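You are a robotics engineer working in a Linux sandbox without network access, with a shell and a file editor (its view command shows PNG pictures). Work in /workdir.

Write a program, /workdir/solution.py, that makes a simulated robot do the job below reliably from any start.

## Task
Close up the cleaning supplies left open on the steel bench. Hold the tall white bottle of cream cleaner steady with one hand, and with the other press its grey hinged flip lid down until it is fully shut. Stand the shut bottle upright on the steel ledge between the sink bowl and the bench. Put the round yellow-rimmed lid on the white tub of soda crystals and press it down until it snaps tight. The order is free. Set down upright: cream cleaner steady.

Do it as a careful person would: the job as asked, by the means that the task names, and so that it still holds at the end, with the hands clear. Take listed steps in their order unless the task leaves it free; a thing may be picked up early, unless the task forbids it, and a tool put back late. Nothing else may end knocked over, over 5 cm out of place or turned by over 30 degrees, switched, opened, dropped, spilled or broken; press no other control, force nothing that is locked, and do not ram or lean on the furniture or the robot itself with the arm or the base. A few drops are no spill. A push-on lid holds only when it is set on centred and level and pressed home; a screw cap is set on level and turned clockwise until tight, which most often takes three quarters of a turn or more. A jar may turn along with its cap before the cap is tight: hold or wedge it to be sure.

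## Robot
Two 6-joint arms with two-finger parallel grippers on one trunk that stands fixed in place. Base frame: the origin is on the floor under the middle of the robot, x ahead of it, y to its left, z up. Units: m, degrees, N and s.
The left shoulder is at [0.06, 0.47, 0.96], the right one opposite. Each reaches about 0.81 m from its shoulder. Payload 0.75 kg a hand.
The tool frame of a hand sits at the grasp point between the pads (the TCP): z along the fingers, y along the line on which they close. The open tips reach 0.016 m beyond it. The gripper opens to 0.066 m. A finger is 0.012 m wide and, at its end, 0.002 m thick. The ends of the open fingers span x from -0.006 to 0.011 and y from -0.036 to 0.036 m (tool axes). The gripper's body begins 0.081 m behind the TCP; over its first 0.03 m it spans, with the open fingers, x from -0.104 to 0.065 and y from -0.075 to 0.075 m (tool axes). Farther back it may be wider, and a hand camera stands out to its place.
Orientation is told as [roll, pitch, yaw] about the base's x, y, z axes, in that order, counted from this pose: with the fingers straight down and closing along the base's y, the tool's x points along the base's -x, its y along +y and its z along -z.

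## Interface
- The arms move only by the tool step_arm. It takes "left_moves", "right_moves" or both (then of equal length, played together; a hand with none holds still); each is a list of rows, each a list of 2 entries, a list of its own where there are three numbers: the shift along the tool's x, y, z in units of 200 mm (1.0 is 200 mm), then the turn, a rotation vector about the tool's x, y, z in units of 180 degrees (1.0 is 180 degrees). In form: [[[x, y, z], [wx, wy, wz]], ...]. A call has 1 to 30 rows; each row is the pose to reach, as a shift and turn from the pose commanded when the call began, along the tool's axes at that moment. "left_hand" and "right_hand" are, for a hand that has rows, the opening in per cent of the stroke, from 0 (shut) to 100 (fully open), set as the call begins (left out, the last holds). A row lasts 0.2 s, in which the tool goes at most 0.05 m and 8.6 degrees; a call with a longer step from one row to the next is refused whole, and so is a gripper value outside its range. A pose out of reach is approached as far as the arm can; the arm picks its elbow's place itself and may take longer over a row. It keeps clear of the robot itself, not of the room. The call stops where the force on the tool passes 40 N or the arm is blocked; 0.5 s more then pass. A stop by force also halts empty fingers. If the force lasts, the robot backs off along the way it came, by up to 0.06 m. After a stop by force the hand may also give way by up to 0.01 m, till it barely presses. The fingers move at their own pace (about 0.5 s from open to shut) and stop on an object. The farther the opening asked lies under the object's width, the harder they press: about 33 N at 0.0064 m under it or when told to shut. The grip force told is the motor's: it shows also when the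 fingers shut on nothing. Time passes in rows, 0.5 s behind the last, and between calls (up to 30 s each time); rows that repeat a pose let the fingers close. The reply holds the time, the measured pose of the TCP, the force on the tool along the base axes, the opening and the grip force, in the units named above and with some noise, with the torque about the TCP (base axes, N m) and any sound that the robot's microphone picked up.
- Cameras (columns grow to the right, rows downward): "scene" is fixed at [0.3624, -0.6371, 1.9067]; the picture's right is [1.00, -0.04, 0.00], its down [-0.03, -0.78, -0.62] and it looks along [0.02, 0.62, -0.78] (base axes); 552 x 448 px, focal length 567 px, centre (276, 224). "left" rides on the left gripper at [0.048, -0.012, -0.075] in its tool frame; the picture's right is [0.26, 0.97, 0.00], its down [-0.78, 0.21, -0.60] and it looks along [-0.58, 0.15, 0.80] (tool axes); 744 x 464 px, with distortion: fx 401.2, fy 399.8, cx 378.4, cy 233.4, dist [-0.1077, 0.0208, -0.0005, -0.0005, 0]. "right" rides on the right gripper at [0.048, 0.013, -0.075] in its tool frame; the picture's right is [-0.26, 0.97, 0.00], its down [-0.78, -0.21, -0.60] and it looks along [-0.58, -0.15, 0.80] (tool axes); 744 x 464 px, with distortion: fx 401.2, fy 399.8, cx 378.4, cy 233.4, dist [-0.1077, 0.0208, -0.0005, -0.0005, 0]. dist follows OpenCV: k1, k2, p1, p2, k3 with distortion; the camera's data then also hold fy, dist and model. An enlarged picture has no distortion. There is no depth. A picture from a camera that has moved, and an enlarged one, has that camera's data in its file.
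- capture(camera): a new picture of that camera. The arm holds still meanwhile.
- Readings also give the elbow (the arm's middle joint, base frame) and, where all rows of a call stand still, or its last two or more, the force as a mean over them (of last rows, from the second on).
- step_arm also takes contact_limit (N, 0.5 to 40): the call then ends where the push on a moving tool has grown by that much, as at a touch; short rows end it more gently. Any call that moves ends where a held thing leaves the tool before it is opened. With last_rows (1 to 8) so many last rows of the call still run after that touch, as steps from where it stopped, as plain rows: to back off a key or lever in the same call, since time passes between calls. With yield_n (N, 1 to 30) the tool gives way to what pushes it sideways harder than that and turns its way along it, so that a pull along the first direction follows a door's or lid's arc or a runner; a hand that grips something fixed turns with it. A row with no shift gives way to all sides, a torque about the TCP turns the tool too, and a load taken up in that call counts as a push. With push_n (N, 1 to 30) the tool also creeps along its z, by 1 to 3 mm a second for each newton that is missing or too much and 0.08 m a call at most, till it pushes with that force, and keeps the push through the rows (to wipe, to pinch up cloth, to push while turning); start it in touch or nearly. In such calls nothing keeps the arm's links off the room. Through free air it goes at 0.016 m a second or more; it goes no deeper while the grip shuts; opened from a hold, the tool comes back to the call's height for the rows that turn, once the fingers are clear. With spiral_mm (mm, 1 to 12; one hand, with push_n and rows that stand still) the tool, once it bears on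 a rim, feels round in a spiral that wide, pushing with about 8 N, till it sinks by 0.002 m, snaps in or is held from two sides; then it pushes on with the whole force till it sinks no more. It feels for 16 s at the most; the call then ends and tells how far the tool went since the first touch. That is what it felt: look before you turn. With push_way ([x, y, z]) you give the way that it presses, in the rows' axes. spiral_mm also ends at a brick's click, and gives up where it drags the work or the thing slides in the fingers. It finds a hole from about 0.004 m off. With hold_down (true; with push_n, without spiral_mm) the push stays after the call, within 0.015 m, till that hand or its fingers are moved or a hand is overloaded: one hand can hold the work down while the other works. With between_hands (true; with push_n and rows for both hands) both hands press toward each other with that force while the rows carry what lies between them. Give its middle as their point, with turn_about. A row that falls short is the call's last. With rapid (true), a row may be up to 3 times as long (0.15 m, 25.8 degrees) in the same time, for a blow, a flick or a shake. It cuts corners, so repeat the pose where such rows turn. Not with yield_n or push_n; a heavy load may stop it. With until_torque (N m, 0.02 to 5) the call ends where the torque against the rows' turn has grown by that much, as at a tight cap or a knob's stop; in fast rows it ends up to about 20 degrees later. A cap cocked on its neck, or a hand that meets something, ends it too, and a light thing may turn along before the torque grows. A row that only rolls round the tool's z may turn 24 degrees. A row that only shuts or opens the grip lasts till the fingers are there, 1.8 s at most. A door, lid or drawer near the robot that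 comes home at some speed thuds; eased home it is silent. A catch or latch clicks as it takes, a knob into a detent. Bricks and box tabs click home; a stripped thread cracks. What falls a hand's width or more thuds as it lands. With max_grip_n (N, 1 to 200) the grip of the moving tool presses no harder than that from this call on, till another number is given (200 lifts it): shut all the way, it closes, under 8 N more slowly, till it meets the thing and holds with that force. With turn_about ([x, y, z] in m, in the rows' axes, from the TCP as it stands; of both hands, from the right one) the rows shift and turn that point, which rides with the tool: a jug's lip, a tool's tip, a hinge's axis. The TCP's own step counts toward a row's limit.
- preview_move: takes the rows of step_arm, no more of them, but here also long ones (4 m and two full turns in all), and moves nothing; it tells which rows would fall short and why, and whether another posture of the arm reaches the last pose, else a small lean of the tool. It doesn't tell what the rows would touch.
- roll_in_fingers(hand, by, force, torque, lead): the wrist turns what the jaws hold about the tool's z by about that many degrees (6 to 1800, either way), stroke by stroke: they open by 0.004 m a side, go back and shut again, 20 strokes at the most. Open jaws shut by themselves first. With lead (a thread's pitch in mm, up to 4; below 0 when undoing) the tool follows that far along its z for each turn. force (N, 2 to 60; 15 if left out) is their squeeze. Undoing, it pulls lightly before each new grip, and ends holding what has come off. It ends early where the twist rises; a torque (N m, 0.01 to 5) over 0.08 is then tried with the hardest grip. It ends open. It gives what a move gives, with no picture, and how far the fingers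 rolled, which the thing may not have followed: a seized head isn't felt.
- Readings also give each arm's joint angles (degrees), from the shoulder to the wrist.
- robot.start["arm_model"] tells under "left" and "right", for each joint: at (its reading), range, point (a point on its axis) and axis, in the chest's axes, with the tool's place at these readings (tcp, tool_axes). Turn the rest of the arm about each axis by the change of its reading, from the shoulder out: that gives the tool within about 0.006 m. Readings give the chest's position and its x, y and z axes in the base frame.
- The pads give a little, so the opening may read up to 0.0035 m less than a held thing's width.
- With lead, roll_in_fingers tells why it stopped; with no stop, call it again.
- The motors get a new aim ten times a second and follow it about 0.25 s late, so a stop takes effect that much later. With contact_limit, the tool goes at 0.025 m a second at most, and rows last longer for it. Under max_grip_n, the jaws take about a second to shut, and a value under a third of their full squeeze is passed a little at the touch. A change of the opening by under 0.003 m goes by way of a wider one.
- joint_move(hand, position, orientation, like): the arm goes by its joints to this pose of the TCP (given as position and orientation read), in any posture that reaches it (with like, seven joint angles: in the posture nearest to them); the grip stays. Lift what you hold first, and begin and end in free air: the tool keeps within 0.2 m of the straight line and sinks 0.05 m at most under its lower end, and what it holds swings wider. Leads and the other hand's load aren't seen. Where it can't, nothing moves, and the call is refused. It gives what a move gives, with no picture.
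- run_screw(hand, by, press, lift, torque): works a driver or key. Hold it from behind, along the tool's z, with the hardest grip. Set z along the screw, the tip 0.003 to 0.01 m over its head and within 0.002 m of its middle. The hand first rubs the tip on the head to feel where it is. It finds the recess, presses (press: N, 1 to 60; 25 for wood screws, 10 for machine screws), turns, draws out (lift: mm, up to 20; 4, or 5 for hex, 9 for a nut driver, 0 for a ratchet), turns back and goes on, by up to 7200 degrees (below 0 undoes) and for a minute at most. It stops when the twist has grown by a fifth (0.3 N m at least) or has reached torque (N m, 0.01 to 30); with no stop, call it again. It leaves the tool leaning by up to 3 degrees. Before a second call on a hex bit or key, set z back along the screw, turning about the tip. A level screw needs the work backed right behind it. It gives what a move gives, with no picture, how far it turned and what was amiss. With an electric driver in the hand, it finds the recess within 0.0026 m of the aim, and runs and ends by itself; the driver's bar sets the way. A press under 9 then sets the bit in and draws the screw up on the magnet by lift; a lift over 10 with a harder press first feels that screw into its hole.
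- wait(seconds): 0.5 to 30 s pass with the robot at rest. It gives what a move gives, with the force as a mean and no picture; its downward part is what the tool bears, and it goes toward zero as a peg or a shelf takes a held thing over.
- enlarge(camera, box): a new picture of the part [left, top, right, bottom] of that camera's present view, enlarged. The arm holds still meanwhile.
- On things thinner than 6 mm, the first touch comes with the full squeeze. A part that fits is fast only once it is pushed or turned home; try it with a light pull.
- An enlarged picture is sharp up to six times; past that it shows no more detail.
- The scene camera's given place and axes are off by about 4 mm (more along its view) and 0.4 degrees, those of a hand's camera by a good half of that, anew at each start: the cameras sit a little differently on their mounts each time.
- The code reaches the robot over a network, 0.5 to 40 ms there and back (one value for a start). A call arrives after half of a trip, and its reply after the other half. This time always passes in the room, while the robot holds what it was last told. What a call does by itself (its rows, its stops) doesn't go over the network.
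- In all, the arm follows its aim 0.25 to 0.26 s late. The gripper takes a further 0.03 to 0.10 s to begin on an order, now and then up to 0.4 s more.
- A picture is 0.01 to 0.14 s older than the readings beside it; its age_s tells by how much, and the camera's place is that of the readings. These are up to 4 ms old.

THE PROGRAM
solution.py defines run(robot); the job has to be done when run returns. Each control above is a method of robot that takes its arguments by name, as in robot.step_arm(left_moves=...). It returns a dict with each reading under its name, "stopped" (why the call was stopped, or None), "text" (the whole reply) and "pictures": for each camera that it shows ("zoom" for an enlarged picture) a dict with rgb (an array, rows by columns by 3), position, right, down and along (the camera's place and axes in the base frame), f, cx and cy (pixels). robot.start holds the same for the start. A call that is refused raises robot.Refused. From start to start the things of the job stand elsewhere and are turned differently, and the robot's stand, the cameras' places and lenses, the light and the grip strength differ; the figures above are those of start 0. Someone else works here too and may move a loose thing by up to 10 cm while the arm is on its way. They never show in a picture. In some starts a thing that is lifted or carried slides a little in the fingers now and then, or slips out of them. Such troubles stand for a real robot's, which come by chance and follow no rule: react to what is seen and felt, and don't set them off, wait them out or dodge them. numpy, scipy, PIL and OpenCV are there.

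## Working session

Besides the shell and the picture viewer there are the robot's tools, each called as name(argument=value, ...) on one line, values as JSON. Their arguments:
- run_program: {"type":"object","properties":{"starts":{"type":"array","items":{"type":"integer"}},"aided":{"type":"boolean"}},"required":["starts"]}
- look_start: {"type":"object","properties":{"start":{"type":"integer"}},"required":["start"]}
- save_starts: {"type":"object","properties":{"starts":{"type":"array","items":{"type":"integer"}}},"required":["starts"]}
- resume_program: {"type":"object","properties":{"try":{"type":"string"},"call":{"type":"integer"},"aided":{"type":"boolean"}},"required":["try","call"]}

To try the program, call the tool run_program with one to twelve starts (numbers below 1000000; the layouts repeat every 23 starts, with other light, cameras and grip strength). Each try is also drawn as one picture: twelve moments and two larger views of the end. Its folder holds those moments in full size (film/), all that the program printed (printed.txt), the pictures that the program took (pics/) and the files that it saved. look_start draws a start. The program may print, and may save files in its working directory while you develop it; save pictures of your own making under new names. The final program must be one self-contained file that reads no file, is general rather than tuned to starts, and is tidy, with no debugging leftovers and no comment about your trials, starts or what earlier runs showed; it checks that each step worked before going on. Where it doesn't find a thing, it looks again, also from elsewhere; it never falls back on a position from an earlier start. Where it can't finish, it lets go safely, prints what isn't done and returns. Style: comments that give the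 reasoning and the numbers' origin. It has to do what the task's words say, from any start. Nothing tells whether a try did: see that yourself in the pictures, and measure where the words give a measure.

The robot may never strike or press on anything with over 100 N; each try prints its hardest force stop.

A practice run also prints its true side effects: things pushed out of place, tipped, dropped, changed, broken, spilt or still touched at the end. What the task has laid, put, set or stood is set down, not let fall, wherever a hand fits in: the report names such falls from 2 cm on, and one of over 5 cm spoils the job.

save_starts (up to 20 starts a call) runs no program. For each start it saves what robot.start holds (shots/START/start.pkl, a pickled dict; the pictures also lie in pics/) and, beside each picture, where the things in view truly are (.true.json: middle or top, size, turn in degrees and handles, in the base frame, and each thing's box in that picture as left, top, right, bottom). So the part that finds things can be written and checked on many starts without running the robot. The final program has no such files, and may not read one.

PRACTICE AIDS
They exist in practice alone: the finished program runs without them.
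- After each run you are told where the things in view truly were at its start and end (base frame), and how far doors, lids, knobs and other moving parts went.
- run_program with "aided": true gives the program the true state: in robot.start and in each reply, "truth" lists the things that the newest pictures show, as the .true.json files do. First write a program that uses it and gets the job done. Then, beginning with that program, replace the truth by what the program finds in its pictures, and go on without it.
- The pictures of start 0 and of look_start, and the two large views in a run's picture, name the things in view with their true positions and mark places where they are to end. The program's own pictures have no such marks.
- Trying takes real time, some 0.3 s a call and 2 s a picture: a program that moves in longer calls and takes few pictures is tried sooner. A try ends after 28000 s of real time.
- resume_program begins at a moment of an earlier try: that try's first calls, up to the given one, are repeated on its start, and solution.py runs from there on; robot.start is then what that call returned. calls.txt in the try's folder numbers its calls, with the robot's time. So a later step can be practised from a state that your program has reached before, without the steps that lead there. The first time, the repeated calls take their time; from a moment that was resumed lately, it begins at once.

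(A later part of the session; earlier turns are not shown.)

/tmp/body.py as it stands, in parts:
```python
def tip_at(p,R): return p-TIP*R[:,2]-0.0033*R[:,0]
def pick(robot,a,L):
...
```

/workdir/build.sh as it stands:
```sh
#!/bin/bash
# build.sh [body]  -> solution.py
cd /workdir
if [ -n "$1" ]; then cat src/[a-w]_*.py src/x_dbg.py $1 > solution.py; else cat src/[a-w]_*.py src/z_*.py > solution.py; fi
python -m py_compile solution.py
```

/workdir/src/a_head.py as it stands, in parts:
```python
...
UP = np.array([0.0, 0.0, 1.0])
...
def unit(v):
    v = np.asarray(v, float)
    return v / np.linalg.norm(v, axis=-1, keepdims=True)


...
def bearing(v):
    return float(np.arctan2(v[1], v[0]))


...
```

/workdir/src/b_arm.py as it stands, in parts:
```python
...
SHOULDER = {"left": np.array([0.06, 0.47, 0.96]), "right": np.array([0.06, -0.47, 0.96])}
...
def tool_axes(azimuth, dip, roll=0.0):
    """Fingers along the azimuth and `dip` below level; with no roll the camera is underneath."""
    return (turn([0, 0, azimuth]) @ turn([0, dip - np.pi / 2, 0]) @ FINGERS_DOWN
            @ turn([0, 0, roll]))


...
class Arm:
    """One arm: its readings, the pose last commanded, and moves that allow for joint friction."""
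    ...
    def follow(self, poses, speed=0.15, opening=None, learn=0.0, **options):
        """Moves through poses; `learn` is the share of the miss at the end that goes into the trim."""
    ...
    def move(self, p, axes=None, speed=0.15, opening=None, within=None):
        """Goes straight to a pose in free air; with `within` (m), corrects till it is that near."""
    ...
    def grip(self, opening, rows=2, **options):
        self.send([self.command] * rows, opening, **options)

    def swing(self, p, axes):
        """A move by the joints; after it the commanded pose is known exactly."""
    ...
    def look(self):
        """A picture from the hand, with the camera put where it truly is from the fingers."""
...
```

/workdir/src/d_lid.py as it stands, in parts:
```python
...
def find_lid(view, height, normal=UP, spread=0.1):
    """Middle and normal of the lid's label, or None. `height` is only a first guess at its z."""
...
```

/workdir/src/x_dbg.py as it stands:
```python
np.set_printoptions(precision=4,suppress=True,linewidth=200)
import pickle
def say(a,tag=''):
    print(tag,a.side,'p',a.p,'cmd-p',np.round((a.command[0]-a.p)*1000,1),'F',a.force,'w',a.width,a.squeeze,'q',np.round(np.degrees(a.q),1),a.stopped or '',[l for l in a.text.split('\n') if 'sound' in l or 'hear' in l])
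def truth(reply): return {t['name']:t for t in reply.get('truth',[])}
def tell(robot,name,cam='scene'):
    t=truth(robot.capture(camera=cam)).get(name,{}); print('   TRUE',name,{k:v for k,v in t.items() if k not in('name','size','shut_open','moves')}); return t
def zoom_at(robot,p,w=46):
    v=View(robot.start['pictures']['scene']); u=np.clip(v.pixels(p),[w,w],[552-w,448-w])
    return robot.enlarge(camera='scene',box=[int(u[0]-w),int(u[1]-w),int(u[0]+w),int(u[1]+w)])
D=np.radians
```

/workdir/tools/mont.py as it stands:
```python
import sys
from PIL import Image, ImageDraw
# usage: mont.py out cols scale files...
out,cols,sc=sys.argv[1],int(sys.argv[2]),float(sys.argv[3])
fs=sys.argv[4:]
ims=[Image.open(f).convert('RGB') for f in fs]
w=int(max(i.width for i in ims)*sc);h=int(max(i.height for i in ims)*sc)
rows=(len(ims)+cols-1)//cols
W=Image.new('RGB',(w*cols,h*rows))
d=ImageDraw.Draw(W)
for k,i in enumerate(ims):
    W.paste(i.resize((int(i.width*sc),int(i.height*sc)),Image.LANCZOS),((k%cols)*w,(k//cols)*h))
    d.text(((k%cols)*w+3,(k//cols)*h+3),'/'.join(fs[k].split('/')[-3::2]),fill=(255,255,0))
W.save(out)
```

View /workdir/view/m.png

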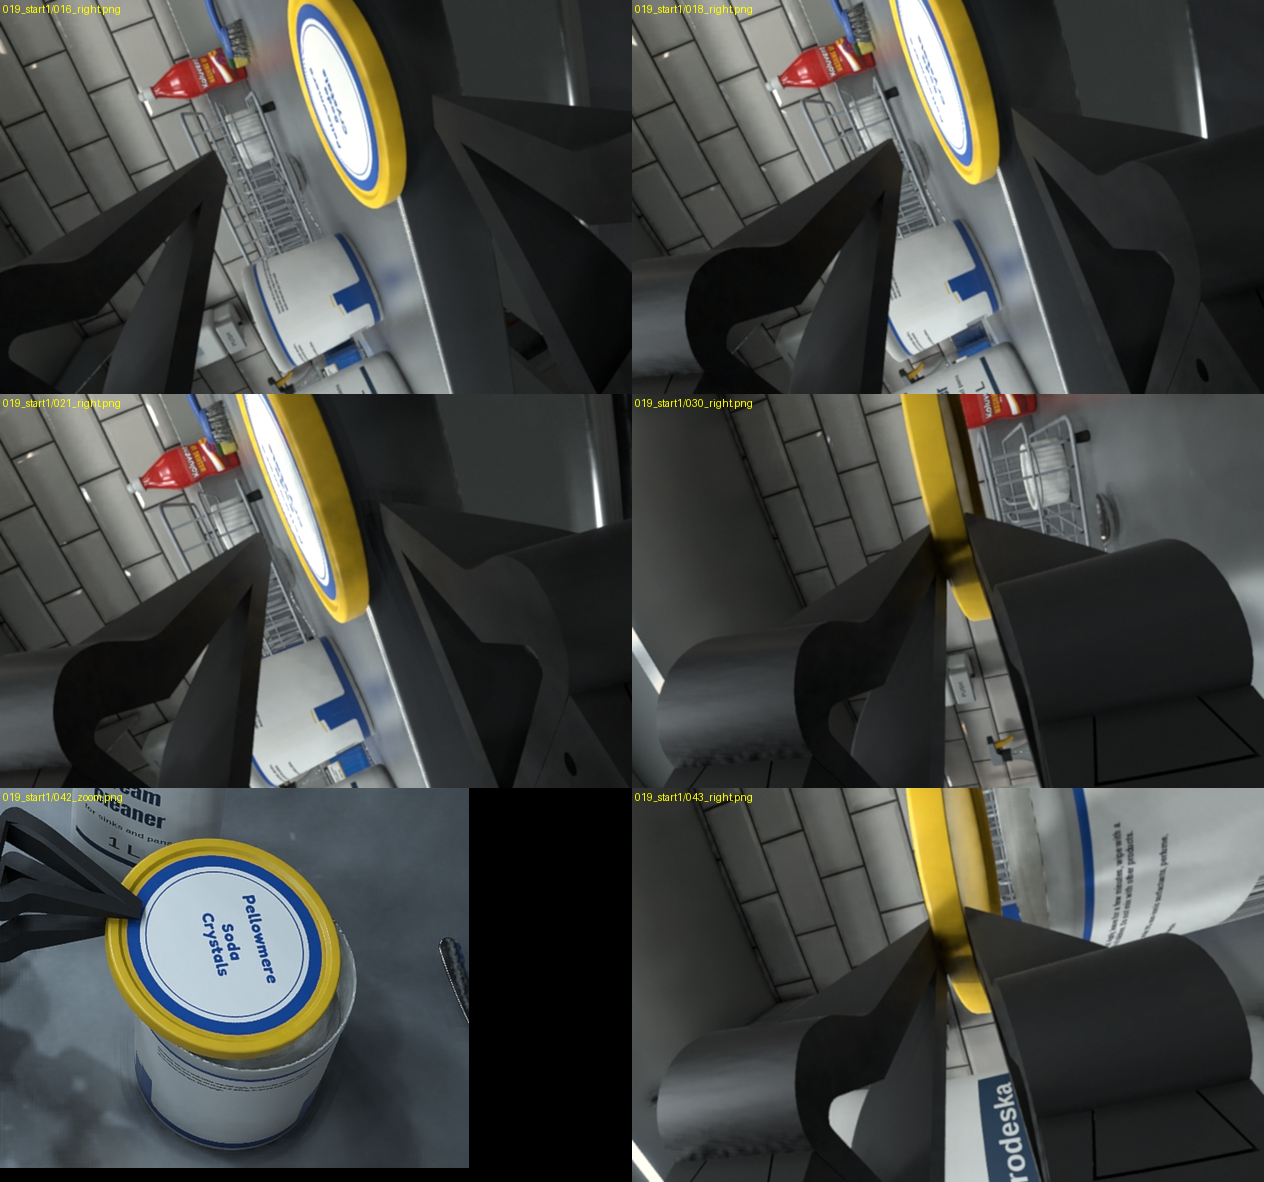

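```bash
cd /workdir; cat /tmp/pick.py > /tmp/body.py; cat >> /tmp/body.py <<'EOF'
def both(robot,tag):
    t=truth(robot.capture(camera='scene')); l=t['lid']; u=t['soda crystals tub']
    print('  ##',tag,'lid-tub',np.round(1000*(np.array(l['centre'])-u['centre']-[0,0,0.053])),'tilt',l['tilt'],l['foot_top_z'],'tub',u['centre'],u['tilt'])
    return np.array(l['centre']),np.array(u['centre'])
def run(robot):
    T=truth(robot.start); L=np.array(T['lid']['centre']); U=np.array(T['soda crystals tub']['centre'])
    a=Arm(robot,'right'); R=pick(robot,a,L); f=unit(R[:,2]*[1,1,0])
    for h in (0.04,0.022,0.014):
        l,U=both(robot,'before')
        goal=np.array([U[0],U[1],0.995+h])+0.006*f
        a.move(a.p+goal-l,R,speed=0.08); say(a,'over')
    l,U=both(robot,'over')
    goal=a.p+np.array([U[0],U[1],0.995+0.005])+0.004*f-l
    a.follow([(goal,R)],0.02); say(a,'down'); both(robot,'down'); zoom_at(robot,U+0.05*UP,46); a.look()
    a.follow([(goal-0.006*f-0.002*UP,R)],0.02); say(a,'back'); both(robot,'back'); zoom_at(robot,U+0.05*UP,46)
    a.grip(0.018,3); say(a,'open'); both(robot,'open'); zoom_at(robot,U+0.05*UP,46)
    a.follow([(a.p-0.03*f,R)],0.03); say(a,'out'); l,U=both(robot,'out'); zoom_at(robot,U+0.05*UP,46); a.look()
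    a.move(a.p-0.02*f+0.08*UP,R)
    az=bearing(U-SHOULDER['right']); R=tool_axes(az,D(80)); top=np.array([U[0],U[1],1.0])
    a.swing(tip_at(top+0.07*UP,R),R); a.grip(0); print(find_lid(a.look(),1.0))
    a.move(tip_at(top+0.012*UP,R),R,speed=0.05)
    for d in (0.0,0.005,0.01,0.015,0.02,0.03):
        a.follow([(tip_at(top-d*UP,R),R)],0.02); say(a,'press'); both(robot,'press')
        if a.stopped: break
    a.move(a.p+0.08*UP,R); both(robot,'end'); zoom_at(robot,U+0.05*UP,46); print(find_lid(a.look(),1.0))
EOF
./build.sh /tmp/body.py
```

```text
(no output)
```

run_program(starts=[1], aided=true)

```text
start 1: the program ran to its end; ended at 60 s after 68 calls; force stops 1, the hardest at 40 N; side effects: tub with lid was pushed out of place; picture: runs/020_start1/film.png
truly, at the start (base frame, m): cream cleaner bottle middle [0.36, 0.032, 1.036], turned 147.0 degrees; cream cleaner flip lid middle [0.361, 0.02, 1.193], turned to 50.0 degrees (shut 0.0, open 165.0); sink ledge top [0.59, 0.245, 0.88], turned -90.0 degrees; soda crystals tub middle [0.389, -0.103, 0.942], turned 105.0 degrees; lid middle [0.37, -0.28, 0.893], turned -90.0 degrees; dish brush middle [0.578, -0.48, 0.908], turned 86.0 degrees; teaspoon middle [0.53, -0.585, 0.895], turned -88.0 degrees
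truly, at the end (base frame, m): cream cleaner bottle middle [0.36, 0.032, 1.036], turned 148.0 degrees; cream cleaner flip lid middle [0.361, 0.019, 1.193], turned to 50.0 degrees (shut 0.0, open 165.0); sink ledge top [0.59, 0.245, 0.88], turned -90.0 degrees; soda crystals tub middle [0.322, -0.073, 0.942], turned 105.0 degrees; lid middle [0.341, -0.082, 1.0], turned -152.0 degrees; spoon middle [0.53, -0.13, 0.897], turned -86.0 degrees; mug middle [0.645, 0.01, 0.959], turned 60.0 degrees; ramekin middle [0.645, -0.25, 0.935], turned -90.0 degrees; dish rack middle [0.725, -0.11, 0.951], turned -90.0 degrees
truly, parts that move: cream cleaner flip lid turns from 0 (shut) to 165 (open) degrees: 50 at the start, 50 to 50 on the way, 50 at the end; glasswasher program dial turns from 0 (shut) to 240 (open) degrees: 0 at the start, 0 to 0 on the way, 0 at the end
 tub [0.389, -0.103, 0.942] 0
down right p [ 0.3365 -0.0747  1.0143] cmd-p [-2.3  1.4 -4. ] F [1.9 3.3 9.3] w 0.0074 32.9 q [ 79.4  32.2  92.9 -88.4  94.5  36.2]  []
  ## down lid-tub [ 5. -2.  9.] tilt 3 [0.995, 1.013] tub [0.389, -0.103, 0.942] 0
back right p [ 0.3327 -0.0736  1.0124] cmd-p [-4.   3.9  0.6] F [  0.9 -17.4   6.7] w 0.0074 33.1 q [ 79.9  32.6  92.6 -87.9  95.2  36.3]  []
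  ## back lid-tub [ 1. -1.  7.] tilt 3 [0.993, 1.011] tub [0.389, -0.103, 0.942] 0
open right p [ 0.3318 -0.0731  1.0173] cmd-p [-3.1  3.4 -4.3] F [ -1.7 -13.3   8.9] w 0.0171 0.1 q [ 80.   32.4  92.4 -88.5  95.7  36.3]  []
  ## open lid-tub [ 0. -1.  5.] tilt 6 [0.986, 1.013] tub [0.389, -0.103, 0.942] 0
out right p [ 0.306  -0.0677  1.0181] cmd-p [-4.6  1.3 22.3] F [ 4.6 -2.1 -7.4] w 0.0184 0.5 q [ 83.3  32.1  91.9 -85.9  97.7  35.5]  []
  ## out lid-tub [0. 0. 5.] tilt 6 [0.986, 1.013] tub [0.366, -0.092, 0.942] 0
None
press right p [ 0.3654 -0.0924  1.0175] cmd-p [-2.7 -0.6 19. ] F [14.3 16.8  6.4] w 0.0001 23.2 q [51.1 18.5 73.6 -0.1 78.1 -0. ]  []
  ## press lid-tub [ 16. -12.   5.] tilt 180 [0.995, 1.005] tub [0.322, -0.074, 0.942] 0
press right p [ 0.3659 -0.0917  1.0155] cmd-p [ 1.  -1.1 -5.1] F [ 7.4 11.  20.2] w 0.0001 22.9 q [51.  18.3 74.4 -0.  76.9  0. ]  []
  ## press lid-tub [ 17. -11.   5.] tilt 180 [0.995, 1.005] tub [0.322, -0.074, 0.942] 0
press right p [ 0.3667 -0.0913  1.0153] cmd-p [ 0.2 -1.4 -9.9] F [ 7.3  8.3 23.7] w 0.0001 23.1 q [51.  18.1 74.9  0.1 76.1  0. ]  []
  ## press lid-tub [ 18. -10.   5.] tilt 180 [0.995, 1.005] tub [0.322, -0.074, 0.942] 0
press right p [ 0.367  -0.0909  1.0153] cmd-p [ -0.8  -1.3 -14.9] F [ 3.7  4.6 24.1] w 0.0001 23.2 q [51.1 17.5 75.8 -0.3 74.8 -0.1]  []
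  ## press lid-tub [ 18. -10.   5.] tilt 180 [0.995, 1.005] tub [0.322, -0.074, 0.942] 0
press right p [ 0.3675 -0.0905  1.0157] cmd-p [ -0.6  -2.3 -20.3] F [ 6.9  9.4 31.5] w 0.0001 23.3 q [51.  17.2 76.2  0.  74.  -0. ]  []
  ## press lid-tub [ 19. -10.   5.] tilt 180 [0.995, 1.005] tub [0.322, -0.074, 0.942] 0
press right p [ 0.3671 -0.0886  1.0161] cmd-p [0. 0. 0.] F [1.  0.5 0.4] w 0.0002 0.3 q [51.2 16.5 77.4 -0.2 72.1  0.3] stopped in row 10 (right hand): the force on the tool passed its limit at 40 N (the readings are from after the stop); the commanded pose is now the measured one []
  ## press lid-tub [19. -8.  5.] tilt 180 [0.995, 1.005] tub [0.322, -0.073, 0.942] 0
  ## end lid-tub [19. -9.  5.] tilt 180 [0.995, 1.005] tub [0.322, -0.073, 0.942] 0
None
```

```bash
cd /workdir; tail -32 runs/020_start1/printed.txt | cut -c1-200;  python tools/mont.py view/m.png 3 0.7 runs/020_start1/pics/*_zoom.png
```

```text
   TRUE lid {'centre': [0.299, -0.281, 1.032], 'yaw': -83.0, 'tilt': 2, 'foot_top_z': [1.024, 1.04]}
None None
  ## before lid-tub [ -90. -178.   37.] tilt 2 [1.024, 1.04] tub [0.389, -0.103, 0.942] 0
over right p [ 0.3397 -0.0727  1.0401] cmd-p [1.6 2.4 6.6] F [ -5.2 -16.8   1.3] w 0.0075 33.5 q [ 79.1  29.6  91.4 -88.8  93.9  31.8]  []
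  ## before lid-tub [ 9.  1. 35.] tilt 3 [1.021, 1.039] tub [0.389, -0.103, 0.942] 0
over right p [ 0.3375 -0.0761  1.0242] cmd-p [-2.3 -0.6  1.6] F [2.4 4.5 4.9] w 0.0075 33.4 q [ 79.2  30.7  93.2 -88.6  94.1  35. ]  []
  ## before lid-tub [ 6. -3. 18.] tilt 3 [1.004, 1.023] tub [0.389, -0.103, 0.942] 0
over right p [ 0.3366 -0.0753  1.0181] cmd-p [-0.5  2.4  6.2] F [ -2.1 -18.5   2.4] w 0.0074 32.5 q [ 79.4  31.7  92.9 -88.3  94.5  35.5]  []
  ## over lid-tub [ 5. -3. 13.] tilt 3 [0.999, 1.017] tub [0.389, -0.103, 0.942] 0
down right p [ 0.3365 -0.0747  1.0143] cmd-p [-2.3  1.4 -4. ] F [1.9 3.3 9.3] w 0.0074 32.9 q [ 79.4  32.2  92.9 -88.4  94.5  36.2]  []
  ## down lid-tub [ 5. -2.  9.] tilt 3 [0.995, 1.013] tub [0.389, -0.103, 0.942] 0
back right p [ 0.3327 -0.0736  1.0124] cmd-p [-4.   3.9  0.6] F [  0.9 -17.4   6.7] w 0.0074 33.1 q [ 79.9  32.6  92.6 -87.9  95.2  36.3]  []
  ## back lid-tub [ 1. -1.  7.] tilt 3 [0.993, 1.011] tub [0.389, -0.103, 0.942] 0
open right p [ 0.3318 -0.0731  1.0173] cmd-p [-3.1  3.4 -4.3] F [ -1.7 -13.3   8.9] w 0.0171 0.1 q [ 80.   32.4  92.4 -88.5  95.7  36.3]  []
  ## open lid-tub [ 0. -1.  5.] tilt 6 [0.986, 1.013] tub [0.389, -0.103, 0.942] 0
out right p [ 0.306  -0.0677  1.0181] cmd-p [-4.6  1.3 22.3] F [ 4.6 -2.1 -7.4] w 0.0184 0.5 q [ 83.3  32.1  91.9 -85.9  97.7  35.5]  []
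  ## out lid-tub [0. 0. 5.] tilt 6 [0.986, 1.013] tub [0.366, -0.092, 0.942] 0
None
press right p [ 0.3654 -0.0924  1.0175] cmd-p [-2.7 -0.6 19. ] F [14.3 16.8  6.4] w 0.0001 23.2 q [51.1 18.5 73.6 -0.1 78.1 -0. ]  []
  ## press lid-tub [ 16. -12.   5.] tilt 180 [0.995, 1.005] tub [0.322, -0.074, 0.942] 0
press right p [ 0.3659 -0.0917  1.0155] cmd-p [ 1.  -1.1 -5.1] F [ 7.4 11.  20.2] w 0.0001 22.9 q [51.  18.3 74.4 -0.  76.9  0. ]  []
  ## press lid-tub [ 17. -11.   5.] tilt 180 [0.995, 1.005] tub [0.322, -0.074, 0.942] 0
press right p [ 0.3667 -0.0913  1.0153] cmd-p [ 0.2 -1.4 -9.9] F [ 7.3  8.3 23.7] w 0.0001 23.1 q [51.  18.1 74.9  0.1 76.1  0. ]  []
  ## press lid-tub [ 18. -10.   5.] tilt 180 [0.995, 1.005] tub [0.322, -0.074, 0.942] 0
press right p [ 0.367  -0.0909  1.0153] cmd-p [ -0.8  -1.3 -14.9] F [ 3.7  4.6 24.1] w 0.0001 23.2 q [51.1 17.5 75.8 -0.3 74.8 -0.1]  []
  ## press lid-tub [ 18. -10.   5.] tilt 180 [0.995, 1.005] tub [0.322, -0.074, 0.942] 0
press right p [ 0.3675 -0.0905  1.0157] cmd-p [ -0.6  -2.3 -20.3] F [ 6.9  9.4 31.5] w 0.0001 23.3 q [51.  17.2 76.2  0.  74.  -0. ]  []
  ## press lid-tub [ 19. -10.   5.] tilt 180 [0.995, 1.005] tub [0.322, -0.074, 0.942] 0
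press right p [ 0.3671 -0.0886  1.0161] cmd-p [0. 0. 0.] F [1.  0.5 0.4] w 0.0002 0.3 q [51.2 16.5 77.4 -0.2 72.1  0.3] stopped in row 10 (right hand): the force on the tool passed its limit at 40 N (
  ## press lid-tub [19. -8.  5.] tilt 180 [0.995, 1.005] tub [0.322, -0.073, 0.942] 0
  ## end lid-tub [19. -9.  5.] tilt 180 [0.995, 1.005] tub [0.322, -0.073, 0.942] 0
None
```

View /workdir/view/m.png

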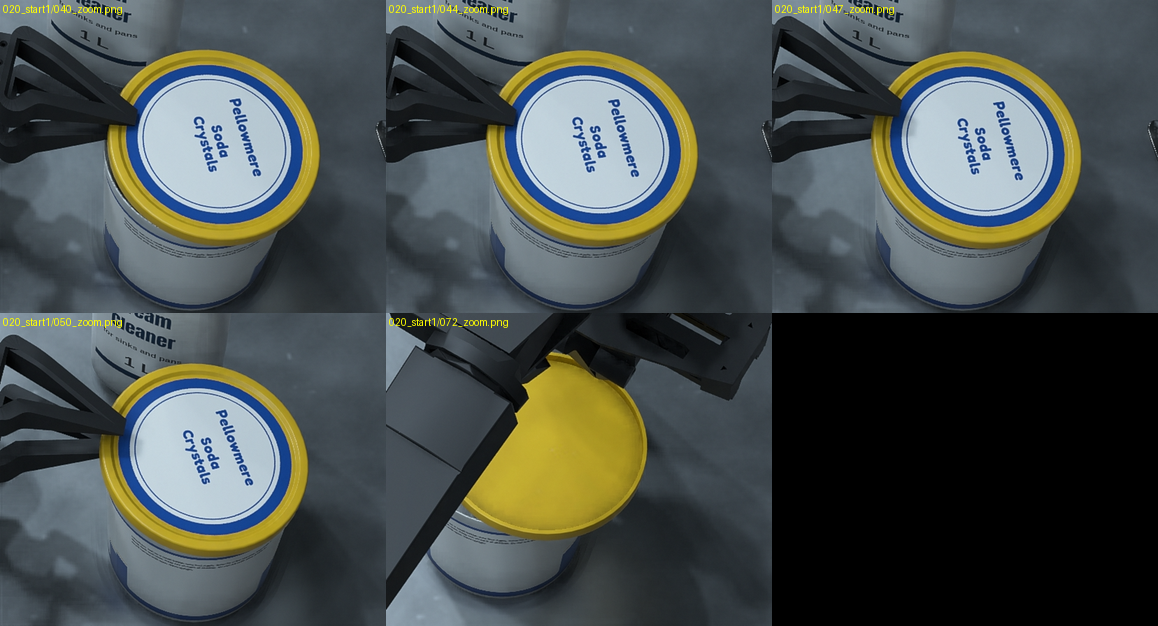

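```bash
cd /workdir
cat >> /tmp/pick.py <<'EOF'
def both(robot,tag):
    t=truth(robot.capture(camera='scene')); l=t['lid']; u=t['soda crystals tub']
    print('  ##',tag,'lid-tub',np.round(1000*(np.array(l['centre'])-u['centre']-[0,0,0.053])),'tilt',l['tilt'],l['foot_top_z'],'tub',u['centre'],u['tilt'])
    return np.array(l['centre']),np.array(u['centre'])
EOF
cat /tmp/pick.py > /tmp/body.py; cat >> /tmp/body.py <<'EOF'
def run(robot):
    T=truth(robot.start); L=np.array(T['lid']['centre']); U=np.array(T['soda crystals tub']['centre'])
    e={389:0,512:0.004,411:-0.004,471:0.007}.get(round(U[0]*1000),0); print('lateral',e)
    a=Arm(robot,'right'); R=pick(robot,a,L); f=unit(R[:,2]*[1,1,0]); s=np.cross(UP,f)
    for h in (0.04,0.022,0.014):
        l,U=both(robot,'before')
        goal=np.array([U[0],U[1],0.995+h])-0.014*f+e*s
        a.move(a.p+goal-l,R,speed=0.08); say(a,'over')
    l,U=both(robot,'over')
    goal=a.p+np.array([U[0],U[1],0.995+0.004])-0.014*f+e*s-l
    a.follow([(goal,R)],0.02); say(a,'down'); both(robot,'down'); a.look()
    a.grip(0.05,4); say(a,'open'); both(robot,'open'); zoom_at(robot,U+0.05*UP,46); a.look()
    a.move(a.p-0.035*f,R,speed=0.05); say(a,'out'); l,U=both(robot,'out'); a.look()
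    a.grip(0,3)
    near=l-0.059*f; near[2]=0.990
    a.move(tip_at(near-0.012*f,R),R,speed=0.04,within=0.002); say(a,'near'); a.look()
    for d in (0.0,0.005,0.01,0.015,0.02,0.025):
        a.move(tip_at(near+d*f,R),R,speed=0.03); l,U=both(robot,'nudge')
    zoom_at(robot,U+0.05*UP,46); a.look()
    a.move(a.p-0.03*f,R); a.move(a.p+0.08*UP,R)
    az=bearing(U-SHOULDER['right']); R=tool_axes(az,D(80)); top=np.array([U[0],U[1],0.997])
    a.swing(tip_at(top+0.07*UP,R),R); print(find_lid(a.look(),1.0))
    a.move(tip_at(top+0.012*UP,R),R,speed=0.05)
    for d in (0.0,0.005,0.01,0.015,0.02,0.03):
        a.follow([(tip_at(top-d*UP,R),R)],0.02); say(a,'press'); both(robot,'press')
        if a.stopped or 'click' in a.text: break
    a.move(a.p+0.08*UP,R); both(robot,'end'); zoom_at(robot,U+0.05*UP,46); print(find_lid(a.look(),1.0))
EOF
./build.sh /tmp/body.py
```

```text
(no output)
```

run_program(starts=[1], aided=true)

```text
start 1: the program ran to its end; ended at 69 s after 82 calls; force stops 1, the hardest at 40 N; side effects: none; picture: runs/021_start1/film.png
truly, at the start (base frame, m): cream cleaner bottle middle [0.36, 0.032, 1.036], turned 147.0 degrees; cream cleaner flip lid middle [0.361, 0.02, 1.193], turned to 50.0 degrees (shut 0.0, open 165.0); sink ledge top [0.59, 0.245, 0.88], turned -90.0 degrees; soda crystals tub middle [0.389, -0.103, 0.942], turned 105.0 degrees; lid middle [0.37, -0.28, 0.893], turned -90.0 degrees; dish brush middle [0.578, -0.48, 0.908], turned 86.0 degrees; teaspoon middle [0.53, -0.585, 0.895], turned -88.0 degrees
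truly, at the end (base frame, m): cream cleaner bottle middle [0.361, 0.03, 1.036], turned 153.0 degrees; cream cleaner flip lid middle [0.364, 0.018, 1.193], turned to 50.0 degrees (shut 0.0, open 165.0); soda crystals tub middle [0.398, -0.104, 0.942], turned 106.0 degrees; lid middle [0.394, -0.102, 0.998], turned -81.0 degrees; spoon middle [0.53, -0.13, 0.897], turned -86.0 degrees; mug middle [0.645, 0.01, 0.959], turned 60.0 degrees; ramekin middle [0.645, -0.25, 0.935], turned -90.0 degrees; dish rack middle [0.725, -0.11, 0.951], turned -90.0 degrees; dish brush middle [0.578, -0.48, 0.908], turned 86.0 degrees
truly, parts that move: cream cleaner flip lid turns from 0 (shut) to 165 (open) degrees: 50 at the start, 50 to 50 on the way, 50 at the end; glasswasher start button slides from 0 (shut) to 2 (open) mm: -0 at the start, -0 to -0 on the way, -0 at the end; glasswasher program dial turns from 0 (shut) to 240 (open) degrees: 0 at the start, 0 to 0 on the way, 0 at the end
 F [  1.1 -17.3   3.2] w 0.0503 0.2 q [ 86.   33.6  90.8 -84.3  99.8  35.8]  []
  ## out lid-tub [-14.   5.   3.] tilt 6 [0.984, 1.012] tub [0.389, -0.103, 0.942] 0
near right p [ 0.2915 -0.0715  0.9906] cmd-p [ 1.8 -0.8  0.9] F [-1.2  4.3  5.1] w 0.0 24.2 q [ 85.1  34.2  94.5 -84.5  98.6  39.9]  []
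  ## nudge lid-tub [-14.   5.   3.] tilt 6 [0.984, 1.012] tub [0.389, -0.103, 0.942] 0
  ## nudge lid-tub [-14.   5.   3.] tilt 6 [0.984, 1.012] tub [0.389, -0.103, 0.942] 0
  ## nudge lid-tub [-12.   5.   3.] tilt 6 [0.985, 1.012] tub [0.389, -0.103, 0.942] 0
  ## nudge lid-tub [-7.  3.  3.] tilt 6 [0.986, 1.011] tub [0.389, -0.103, 0.942] 0
  ## nudge lid-tub [-6.  2.  3.] tilt 5 [0.986, 1.011] tub [0.39, -0.103, 0.942] 0
  ## nudge lid-tub [-6.  2.  3.] tilt 5 [0.986, 1.011] tub [0.395, -0.104, 0.942] 0
(array([ 0.395 , -0.1038,  0.9979]), array([-0.0907,  0.0724,  0.9932]), 115)
press right p [ 0.3963 -0.1054  1.0202] cmd-p [-4.   0.3 13.7] F [14.2 15.4 10. ] w 0.0 24.4 q [47.4 20.1 70.8 -0.3 78.4  0.2]  []
  ## press lid-tub [-4.  3.  3.] tilt 5 [0.986, 1.01] tub [0.395, -0.104, 0.942] 0
press right p [ 0.3963 -0.105   1.0198] cmd-p [ -2.    2.1 -14.3] F [ 7.4  5.3 24.9] w 0.0 24.6 q [47.5 19.7 71.6 -0.4 77.4 -0. ]  []
  ## press lid-tub [-4.  3.  3.] tilt 5 [0.986, 1.01] tub [0.395, -0.104, 0.942] 0
press right p [ 0.3962 -0.105   1.0197] cmd-p [ -2.    2.  -19.1] F [ 1.3 -0.6 25.5] w 0.0 24.5 q [47.5 19.2 72.5 -0.4 76.3 -0. ]  []
  ## press lid-tub [-5.  3.  3.] tilt 5 [0.986, 1.01] tub [0.396, -0.104, 0.942] 0
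press right p [ 0.396  -0.1048  1.0197] cmd-p [ -1.8   1.8 -24.1] F [ 6.6  6.3 35.7] w 0.0 24.4 q [47.5 18.8 73.2 -0.4 75.4 -0.1]  []
  ## press lid-tub [-5.  3.  3.] tilt 5 [0.986, 1.01] tub [0.396, -0.104, 0.942] 0
press right p [ 0.3961 -0.1045  1.0196] cmd-p [ -1.9   1.5 -29. ] F [ 4.7  2.7 38.9] w 0.0 24.3 q [47.5 18.5 73.8 -0.3 74.7 -0.1]  []
  ## press lid-tub [-5.  3.  3.] tilt 5 [0.986, 1.01] tub [0.396, -0.103, 0.942] 0
press right p [ 0.3937 -0.1021  1.0208] cmd-p [0. 0. 0.] F [0.  1.5 0.7] w 0.0136 0.0 q [47.8 17.7 74.8  0.  73.3 -0. ] stopped in row 10 (right hand): the force on the tool passed its limit at 40 N (the readings are from after the stop); the commanded pose is now the measured one []
  ## press lid-tub [-4.  2.  3.] tilt 5 [0.986, 1.01] tub [0.398, -0.104, 0.942] 0
  ## end lid-tub [-4.  2.  3.] tilt 5 [0.986, 1.01] tub [0.398, -0.104, 0.942] 0
(array([ 0.3988, -0.1049,  0.9969]), array([-0.083 ,  0.0755,  0.9937]), 144)
```

```bash
cd /workdir; grep -E '##|press|near' runs/021_start1/printed.txt | cut -c1-200;  python tools/mont.py view/m.png 3 0.7 runs/021_start1/pics/*_zoom.png
```

```text
  ## before lid-tub [ -92. -178.   36.] tilt 2 [1.024, 1.039] tub [0.389, -0.103, 0.942] 0
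  ## before lid-tub [-12.   5.  35.] tilt 3 [1.021, 1.039] tub [0.389, -0.103, 0.942] 0
  ## before lid-tub [-13.   3.  21.] tilt 3 [1.008, 1.025] tub [0.389, -0.103, 0.942] 0
  ## over lid-tub [-14.   1.  11.] tilt 3 [0.997, 1.015] tub [0.389, -0.103, 0.942] 0
  ## down lid-tub [-13.   5.   7.] tilt 3 [0.993, 1.011] tub [0.389, -0.103, 0.942] 0
  ## open lid-tub [-14.   5.   3.] tilt 6 [0.984, 1.012] tub [0.389, -0.103, 0.942] 0
  ## out lid-tub [-14.   5.   3.] tilt 6 [0.984, 1.012] tub [0.389, -0.103, 0.942] 0
near right p [ 0.2915 -0.0715  0.9906] cmd-p [ 1.8 -0.8  0.9] F [-1.2  4.3  5.1] w 0.0 24.2 q [ 85.1  34.2  94.5 -84.5  98.6  39.9]  []
  ## nudge lid-tub [-14.   5.   3.] tilt 6 [0.984, 1.012] tub [0.389, -0.103, 0.942] 0
  ## nudge lid-tub [-14.   5.   3.] tilt 6 [0.984, 1.012] tub [0.389, -0.103, 0.942] 0
  ## nudge lid-tub [-12.   5.   3.] tilt 6 [0.985, 1.012] tub [0.389, -0.103, 0.942] 0
  ## nudge lid-tub [-7.  3.  3.] tilt 6 [0.986, 1.011] tub [0.389, -0.103, 0.942] 0
  ## nudge lid-tub [-6.  2.  3.] tilt 5 [0.986, 1.011] tub [0.39, -0.103, 0.942] 0
  ## nudge lid-tub [-6.  2.  3.] tilt 5 [0.986, 1.011] tub [0.395, -0.104, 0.942] 0
press right p [ 0.3963 -0.1054  1.0202] cmd-p [-4.   0.3 13.7] F [14.2 15.4 10. ] w 0.0 24.4 q [47.4 20.1 70.8 -0.3 78.4  0.2]  []
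  ## press lid-tub [-4.  3.  3.] tilt 5 [0.986, 1.01] tub [0.395, -0.104, 0.942] 0
press right p [ 0.3963 -0.105   1.0198] cmd-p [ -2.    2.1 -14.3] F [ 7.4  5.3 24.9] w 0.0 24.6 q [47.5 19.7 71.6 -0.4 77.4 -0. ]  []
  ## press lid-tub [-4.  3.  3.] tilt 5 [0.986, 1.01] tub [0.395, -0.104, 0.942] 0
press right p [ 0.3962 -0.105   1.0197] cmd-p [ -2.    2.  -19.1] F [ 1.3 -0.6 25.5] w 0.0 24.5 q [47.5 19.2 72.5 -0.4 76.3 -0. ]  []
  ## press lid-tub [-5.  3.  3.] tilt 5 [0.986, 1.01] tub [0.396, -0.104, 0.942] 0
press right p [ 0.396  -0.1048  1.0197] cmd-p [ -1.8   1.8 -24.1] F [ 6.6  6.3 35.7] w 0.0 24.4 q [47.5 18.8 73.2 -0.4 75.4 -0.1]  []
  ## press lid-tub [-5.  3.  3.] tilt 5 [0.986, 1.01] tub [0.396, -0.104, 0.942] 0
press right p [ 0.3961 -0.1045  1.0196] cmd-p [ -1.9   1.5 -29. ] F [ 4.7  2.7 38.9] w 0.0 24.3 q [47.5 18.5 73.8 -0.3 74.7 -0.1]  []
  ## press lid-tub [-5.  3.  3.] tilt 5 [0.986, 1.01] tub [0.396, -0.103, 0.942] 0
press right p [ 0.3937 -0.1021  1.0208] cmd-p [0. 0. 0.] F [0.  1.5 0.7] w 0.0136 0.0 q [47.8 17.7 74.8  0.  73.3 -0. ] stopped in row 10 (right hand): the force on the tool passed its limit at 40 N (
  ## press lid-tub [-4.  2.  3.] tilt 5 [0.986, 1.01] tub [0.398, -0.104, 0.942] 0
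  ## end lid-tub [-4.  2.  3.] tilt 5 [0.986, 1.01] tub [0.398, -0.104, 0.942] 0
```

View /workdir/view/m.png

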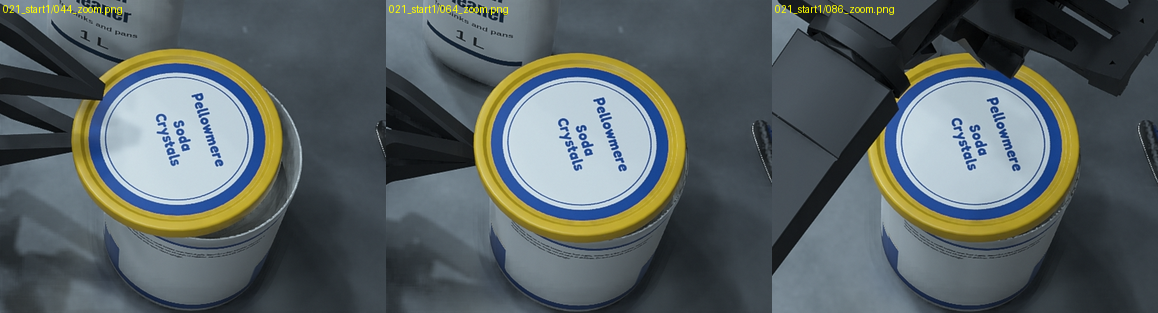

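```bash
cd /workdir; ls runs/021_start1/pics | grep -E '(right|zoom).png' | tr '\n' ' '; python tools/mont.py view/m.png 2 0.85 $(ls runs/021_start1/pics/*_right.png | tail -7 | head -6)
```

```text
000_right.png 002_right.png 009_right.png 013_right.png 017_right.png 019_right.png 022_right.png 031_right.png 041_right.png 044_zoom.png 045_right.png 048_right.png 051_right.png 064_zoom.png 065_right.png 069_right.png 086_zoom.png 087_right.png 
```

View /workdir/view/m.png

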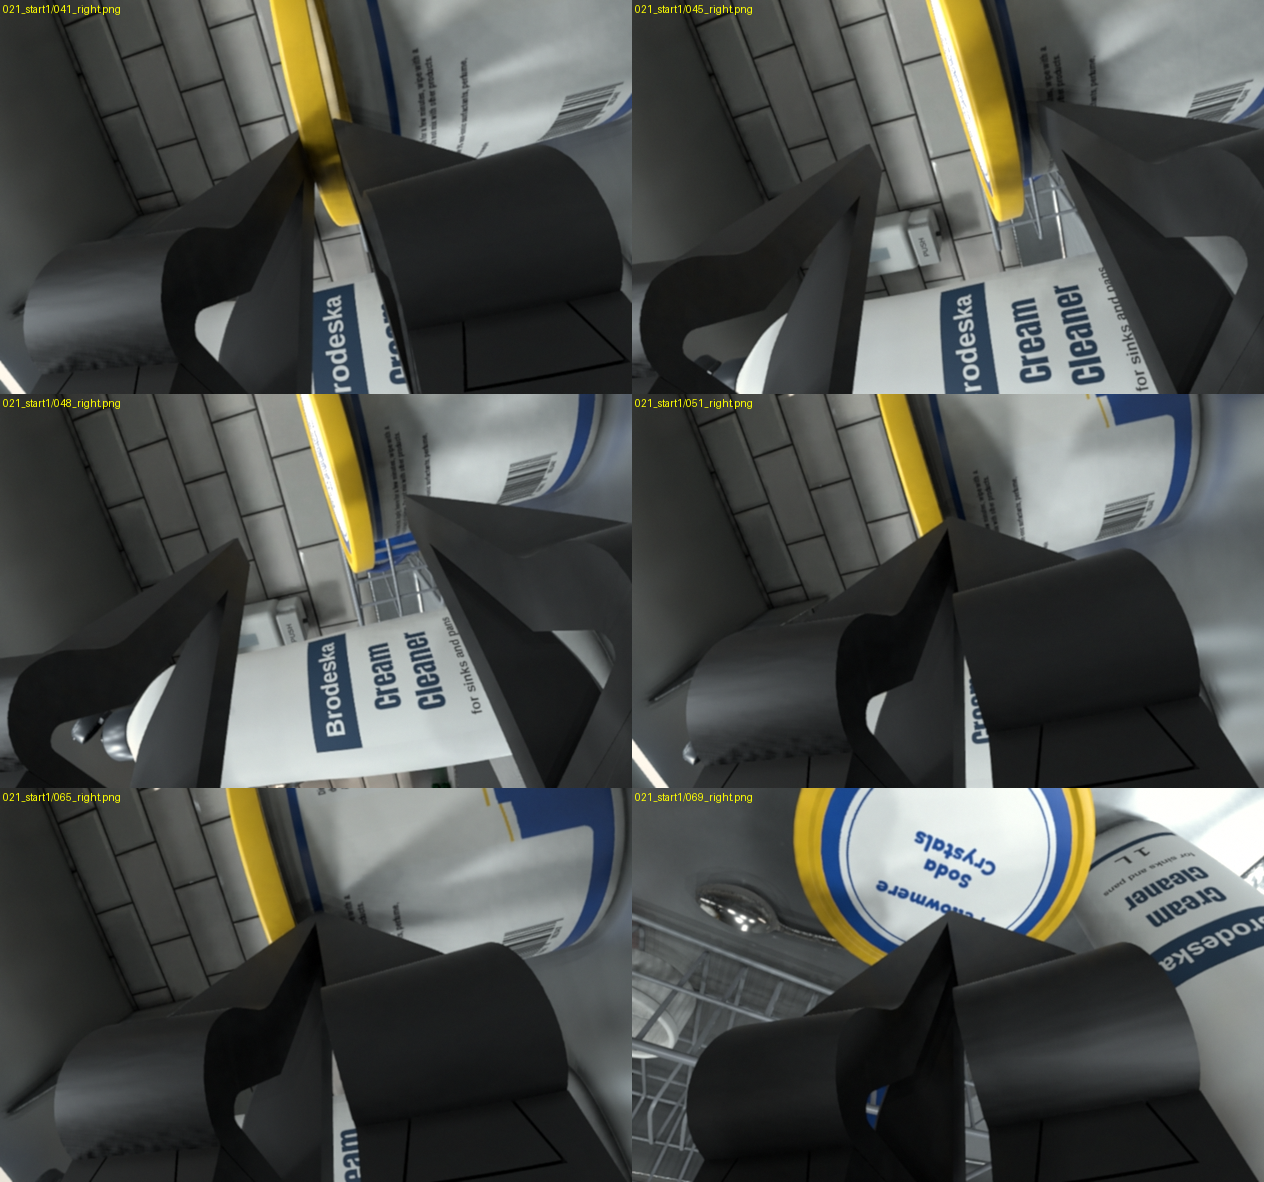

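```bash
cd /workdir; cat /tmp/pick.py > /tmp/body.py; cat >> /tmp/body.py <<'EOF'
def run(robot):
    T=truth(robot.start); L=np.array(T['lid']['centre']); U=np.array(T['soda crystals tub']['centre'])
    e={389:0,512:0.004,411:-0.004,471:0.007}.get(round(U[0]*1000),0); print('lateral',e)
    a=Arm(robot,'right'); R=pick(robot,a,L); f=unit(R[:,2]*[1,1,0]); s=np.cross(UP,f)
    for h in (0.04,0.022,0.014):
        l,U=both(robot,'before')
        goal=np.array([U[0],U[1],0.995+h])-0.014*f+e*s
        a.move(a.p+goal-l,R,speed=0.08); say(a,'over')
    l,U=both(robot,'over')
    goal=a.p+np.array([U[0],U[1],0.995+0.004])-0.014*f+e*s-l
    a.follow([(goal,R)],0.02); say(a,'down'); both(robot,'down')
    a.grip(0.05,4); say(a,'open'); both(robot,'open')
    a.move(a.p-0.04*f,R,speed=0.05); say(a,'out'); l,U=both(robot,'out')
    a.move(a.p+0.08*UP,R,opening=0.066)
    R=tool_axes(D(0),D(90)); top=np.array([U[0],U[1],0.997])
    a.swing(top+[-0.08,0,0.1],R); c,n,_=find_lid(a.look(),1.0); print('lid',c,n)
    f=unit((U-l)*[1,1,0]); print('f',f)
    near=c-0.059*f-0.012*UP
    a.move(tip_at(near-0.02*f+0.03*UP,R),R,opening=0)
    a.move(tip_at(near-0.02*f,R),R,speed=0.04,within=0.002); say(a,'near'); a.look()
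    for d in (-0.005,0.0,0.004,0.008,0.012,0.016):
        a.move(tip_at(near+d*f,R),R,speed=0.03); l,U=both(robot,'nudge')
    zoom_at(robot,U+0.05*UP,46); a.look()
    a.move(a.p-0.01*f,R); a.move(a.p+0.08*UP,R)
    az=bearing(U-SHOULDER['right']); R=tool_axes(az,D(80)); top=np.array([U[0],U[1],0.997])
    a.swing(tip_at(top+0.07*UP,R),R); c,n,_=find_lid(a.look(),1.0); print('lid',c,n); top=c+0.0025*UP
    a.move(tip_at(top+0.012*UP,R),R,speed=0.05)
    for d in (0.0,0.005,0.01,0.015,0.02,0.03):
        a.follow([(tip_at(top-d*UP,R),R)],0.02); say(a,'press'); both(robot,'press')
        if a.stopped or 'click' in a.text: break
    a.move(a.p+0.08*UP,R); both(robot,'end'); zoom_at(robot,U+0.05*UP,46); print(find_lid(a.look(),1.0))
EOF
./build.sh /tmp/body.py
```

```text
(no output)
```

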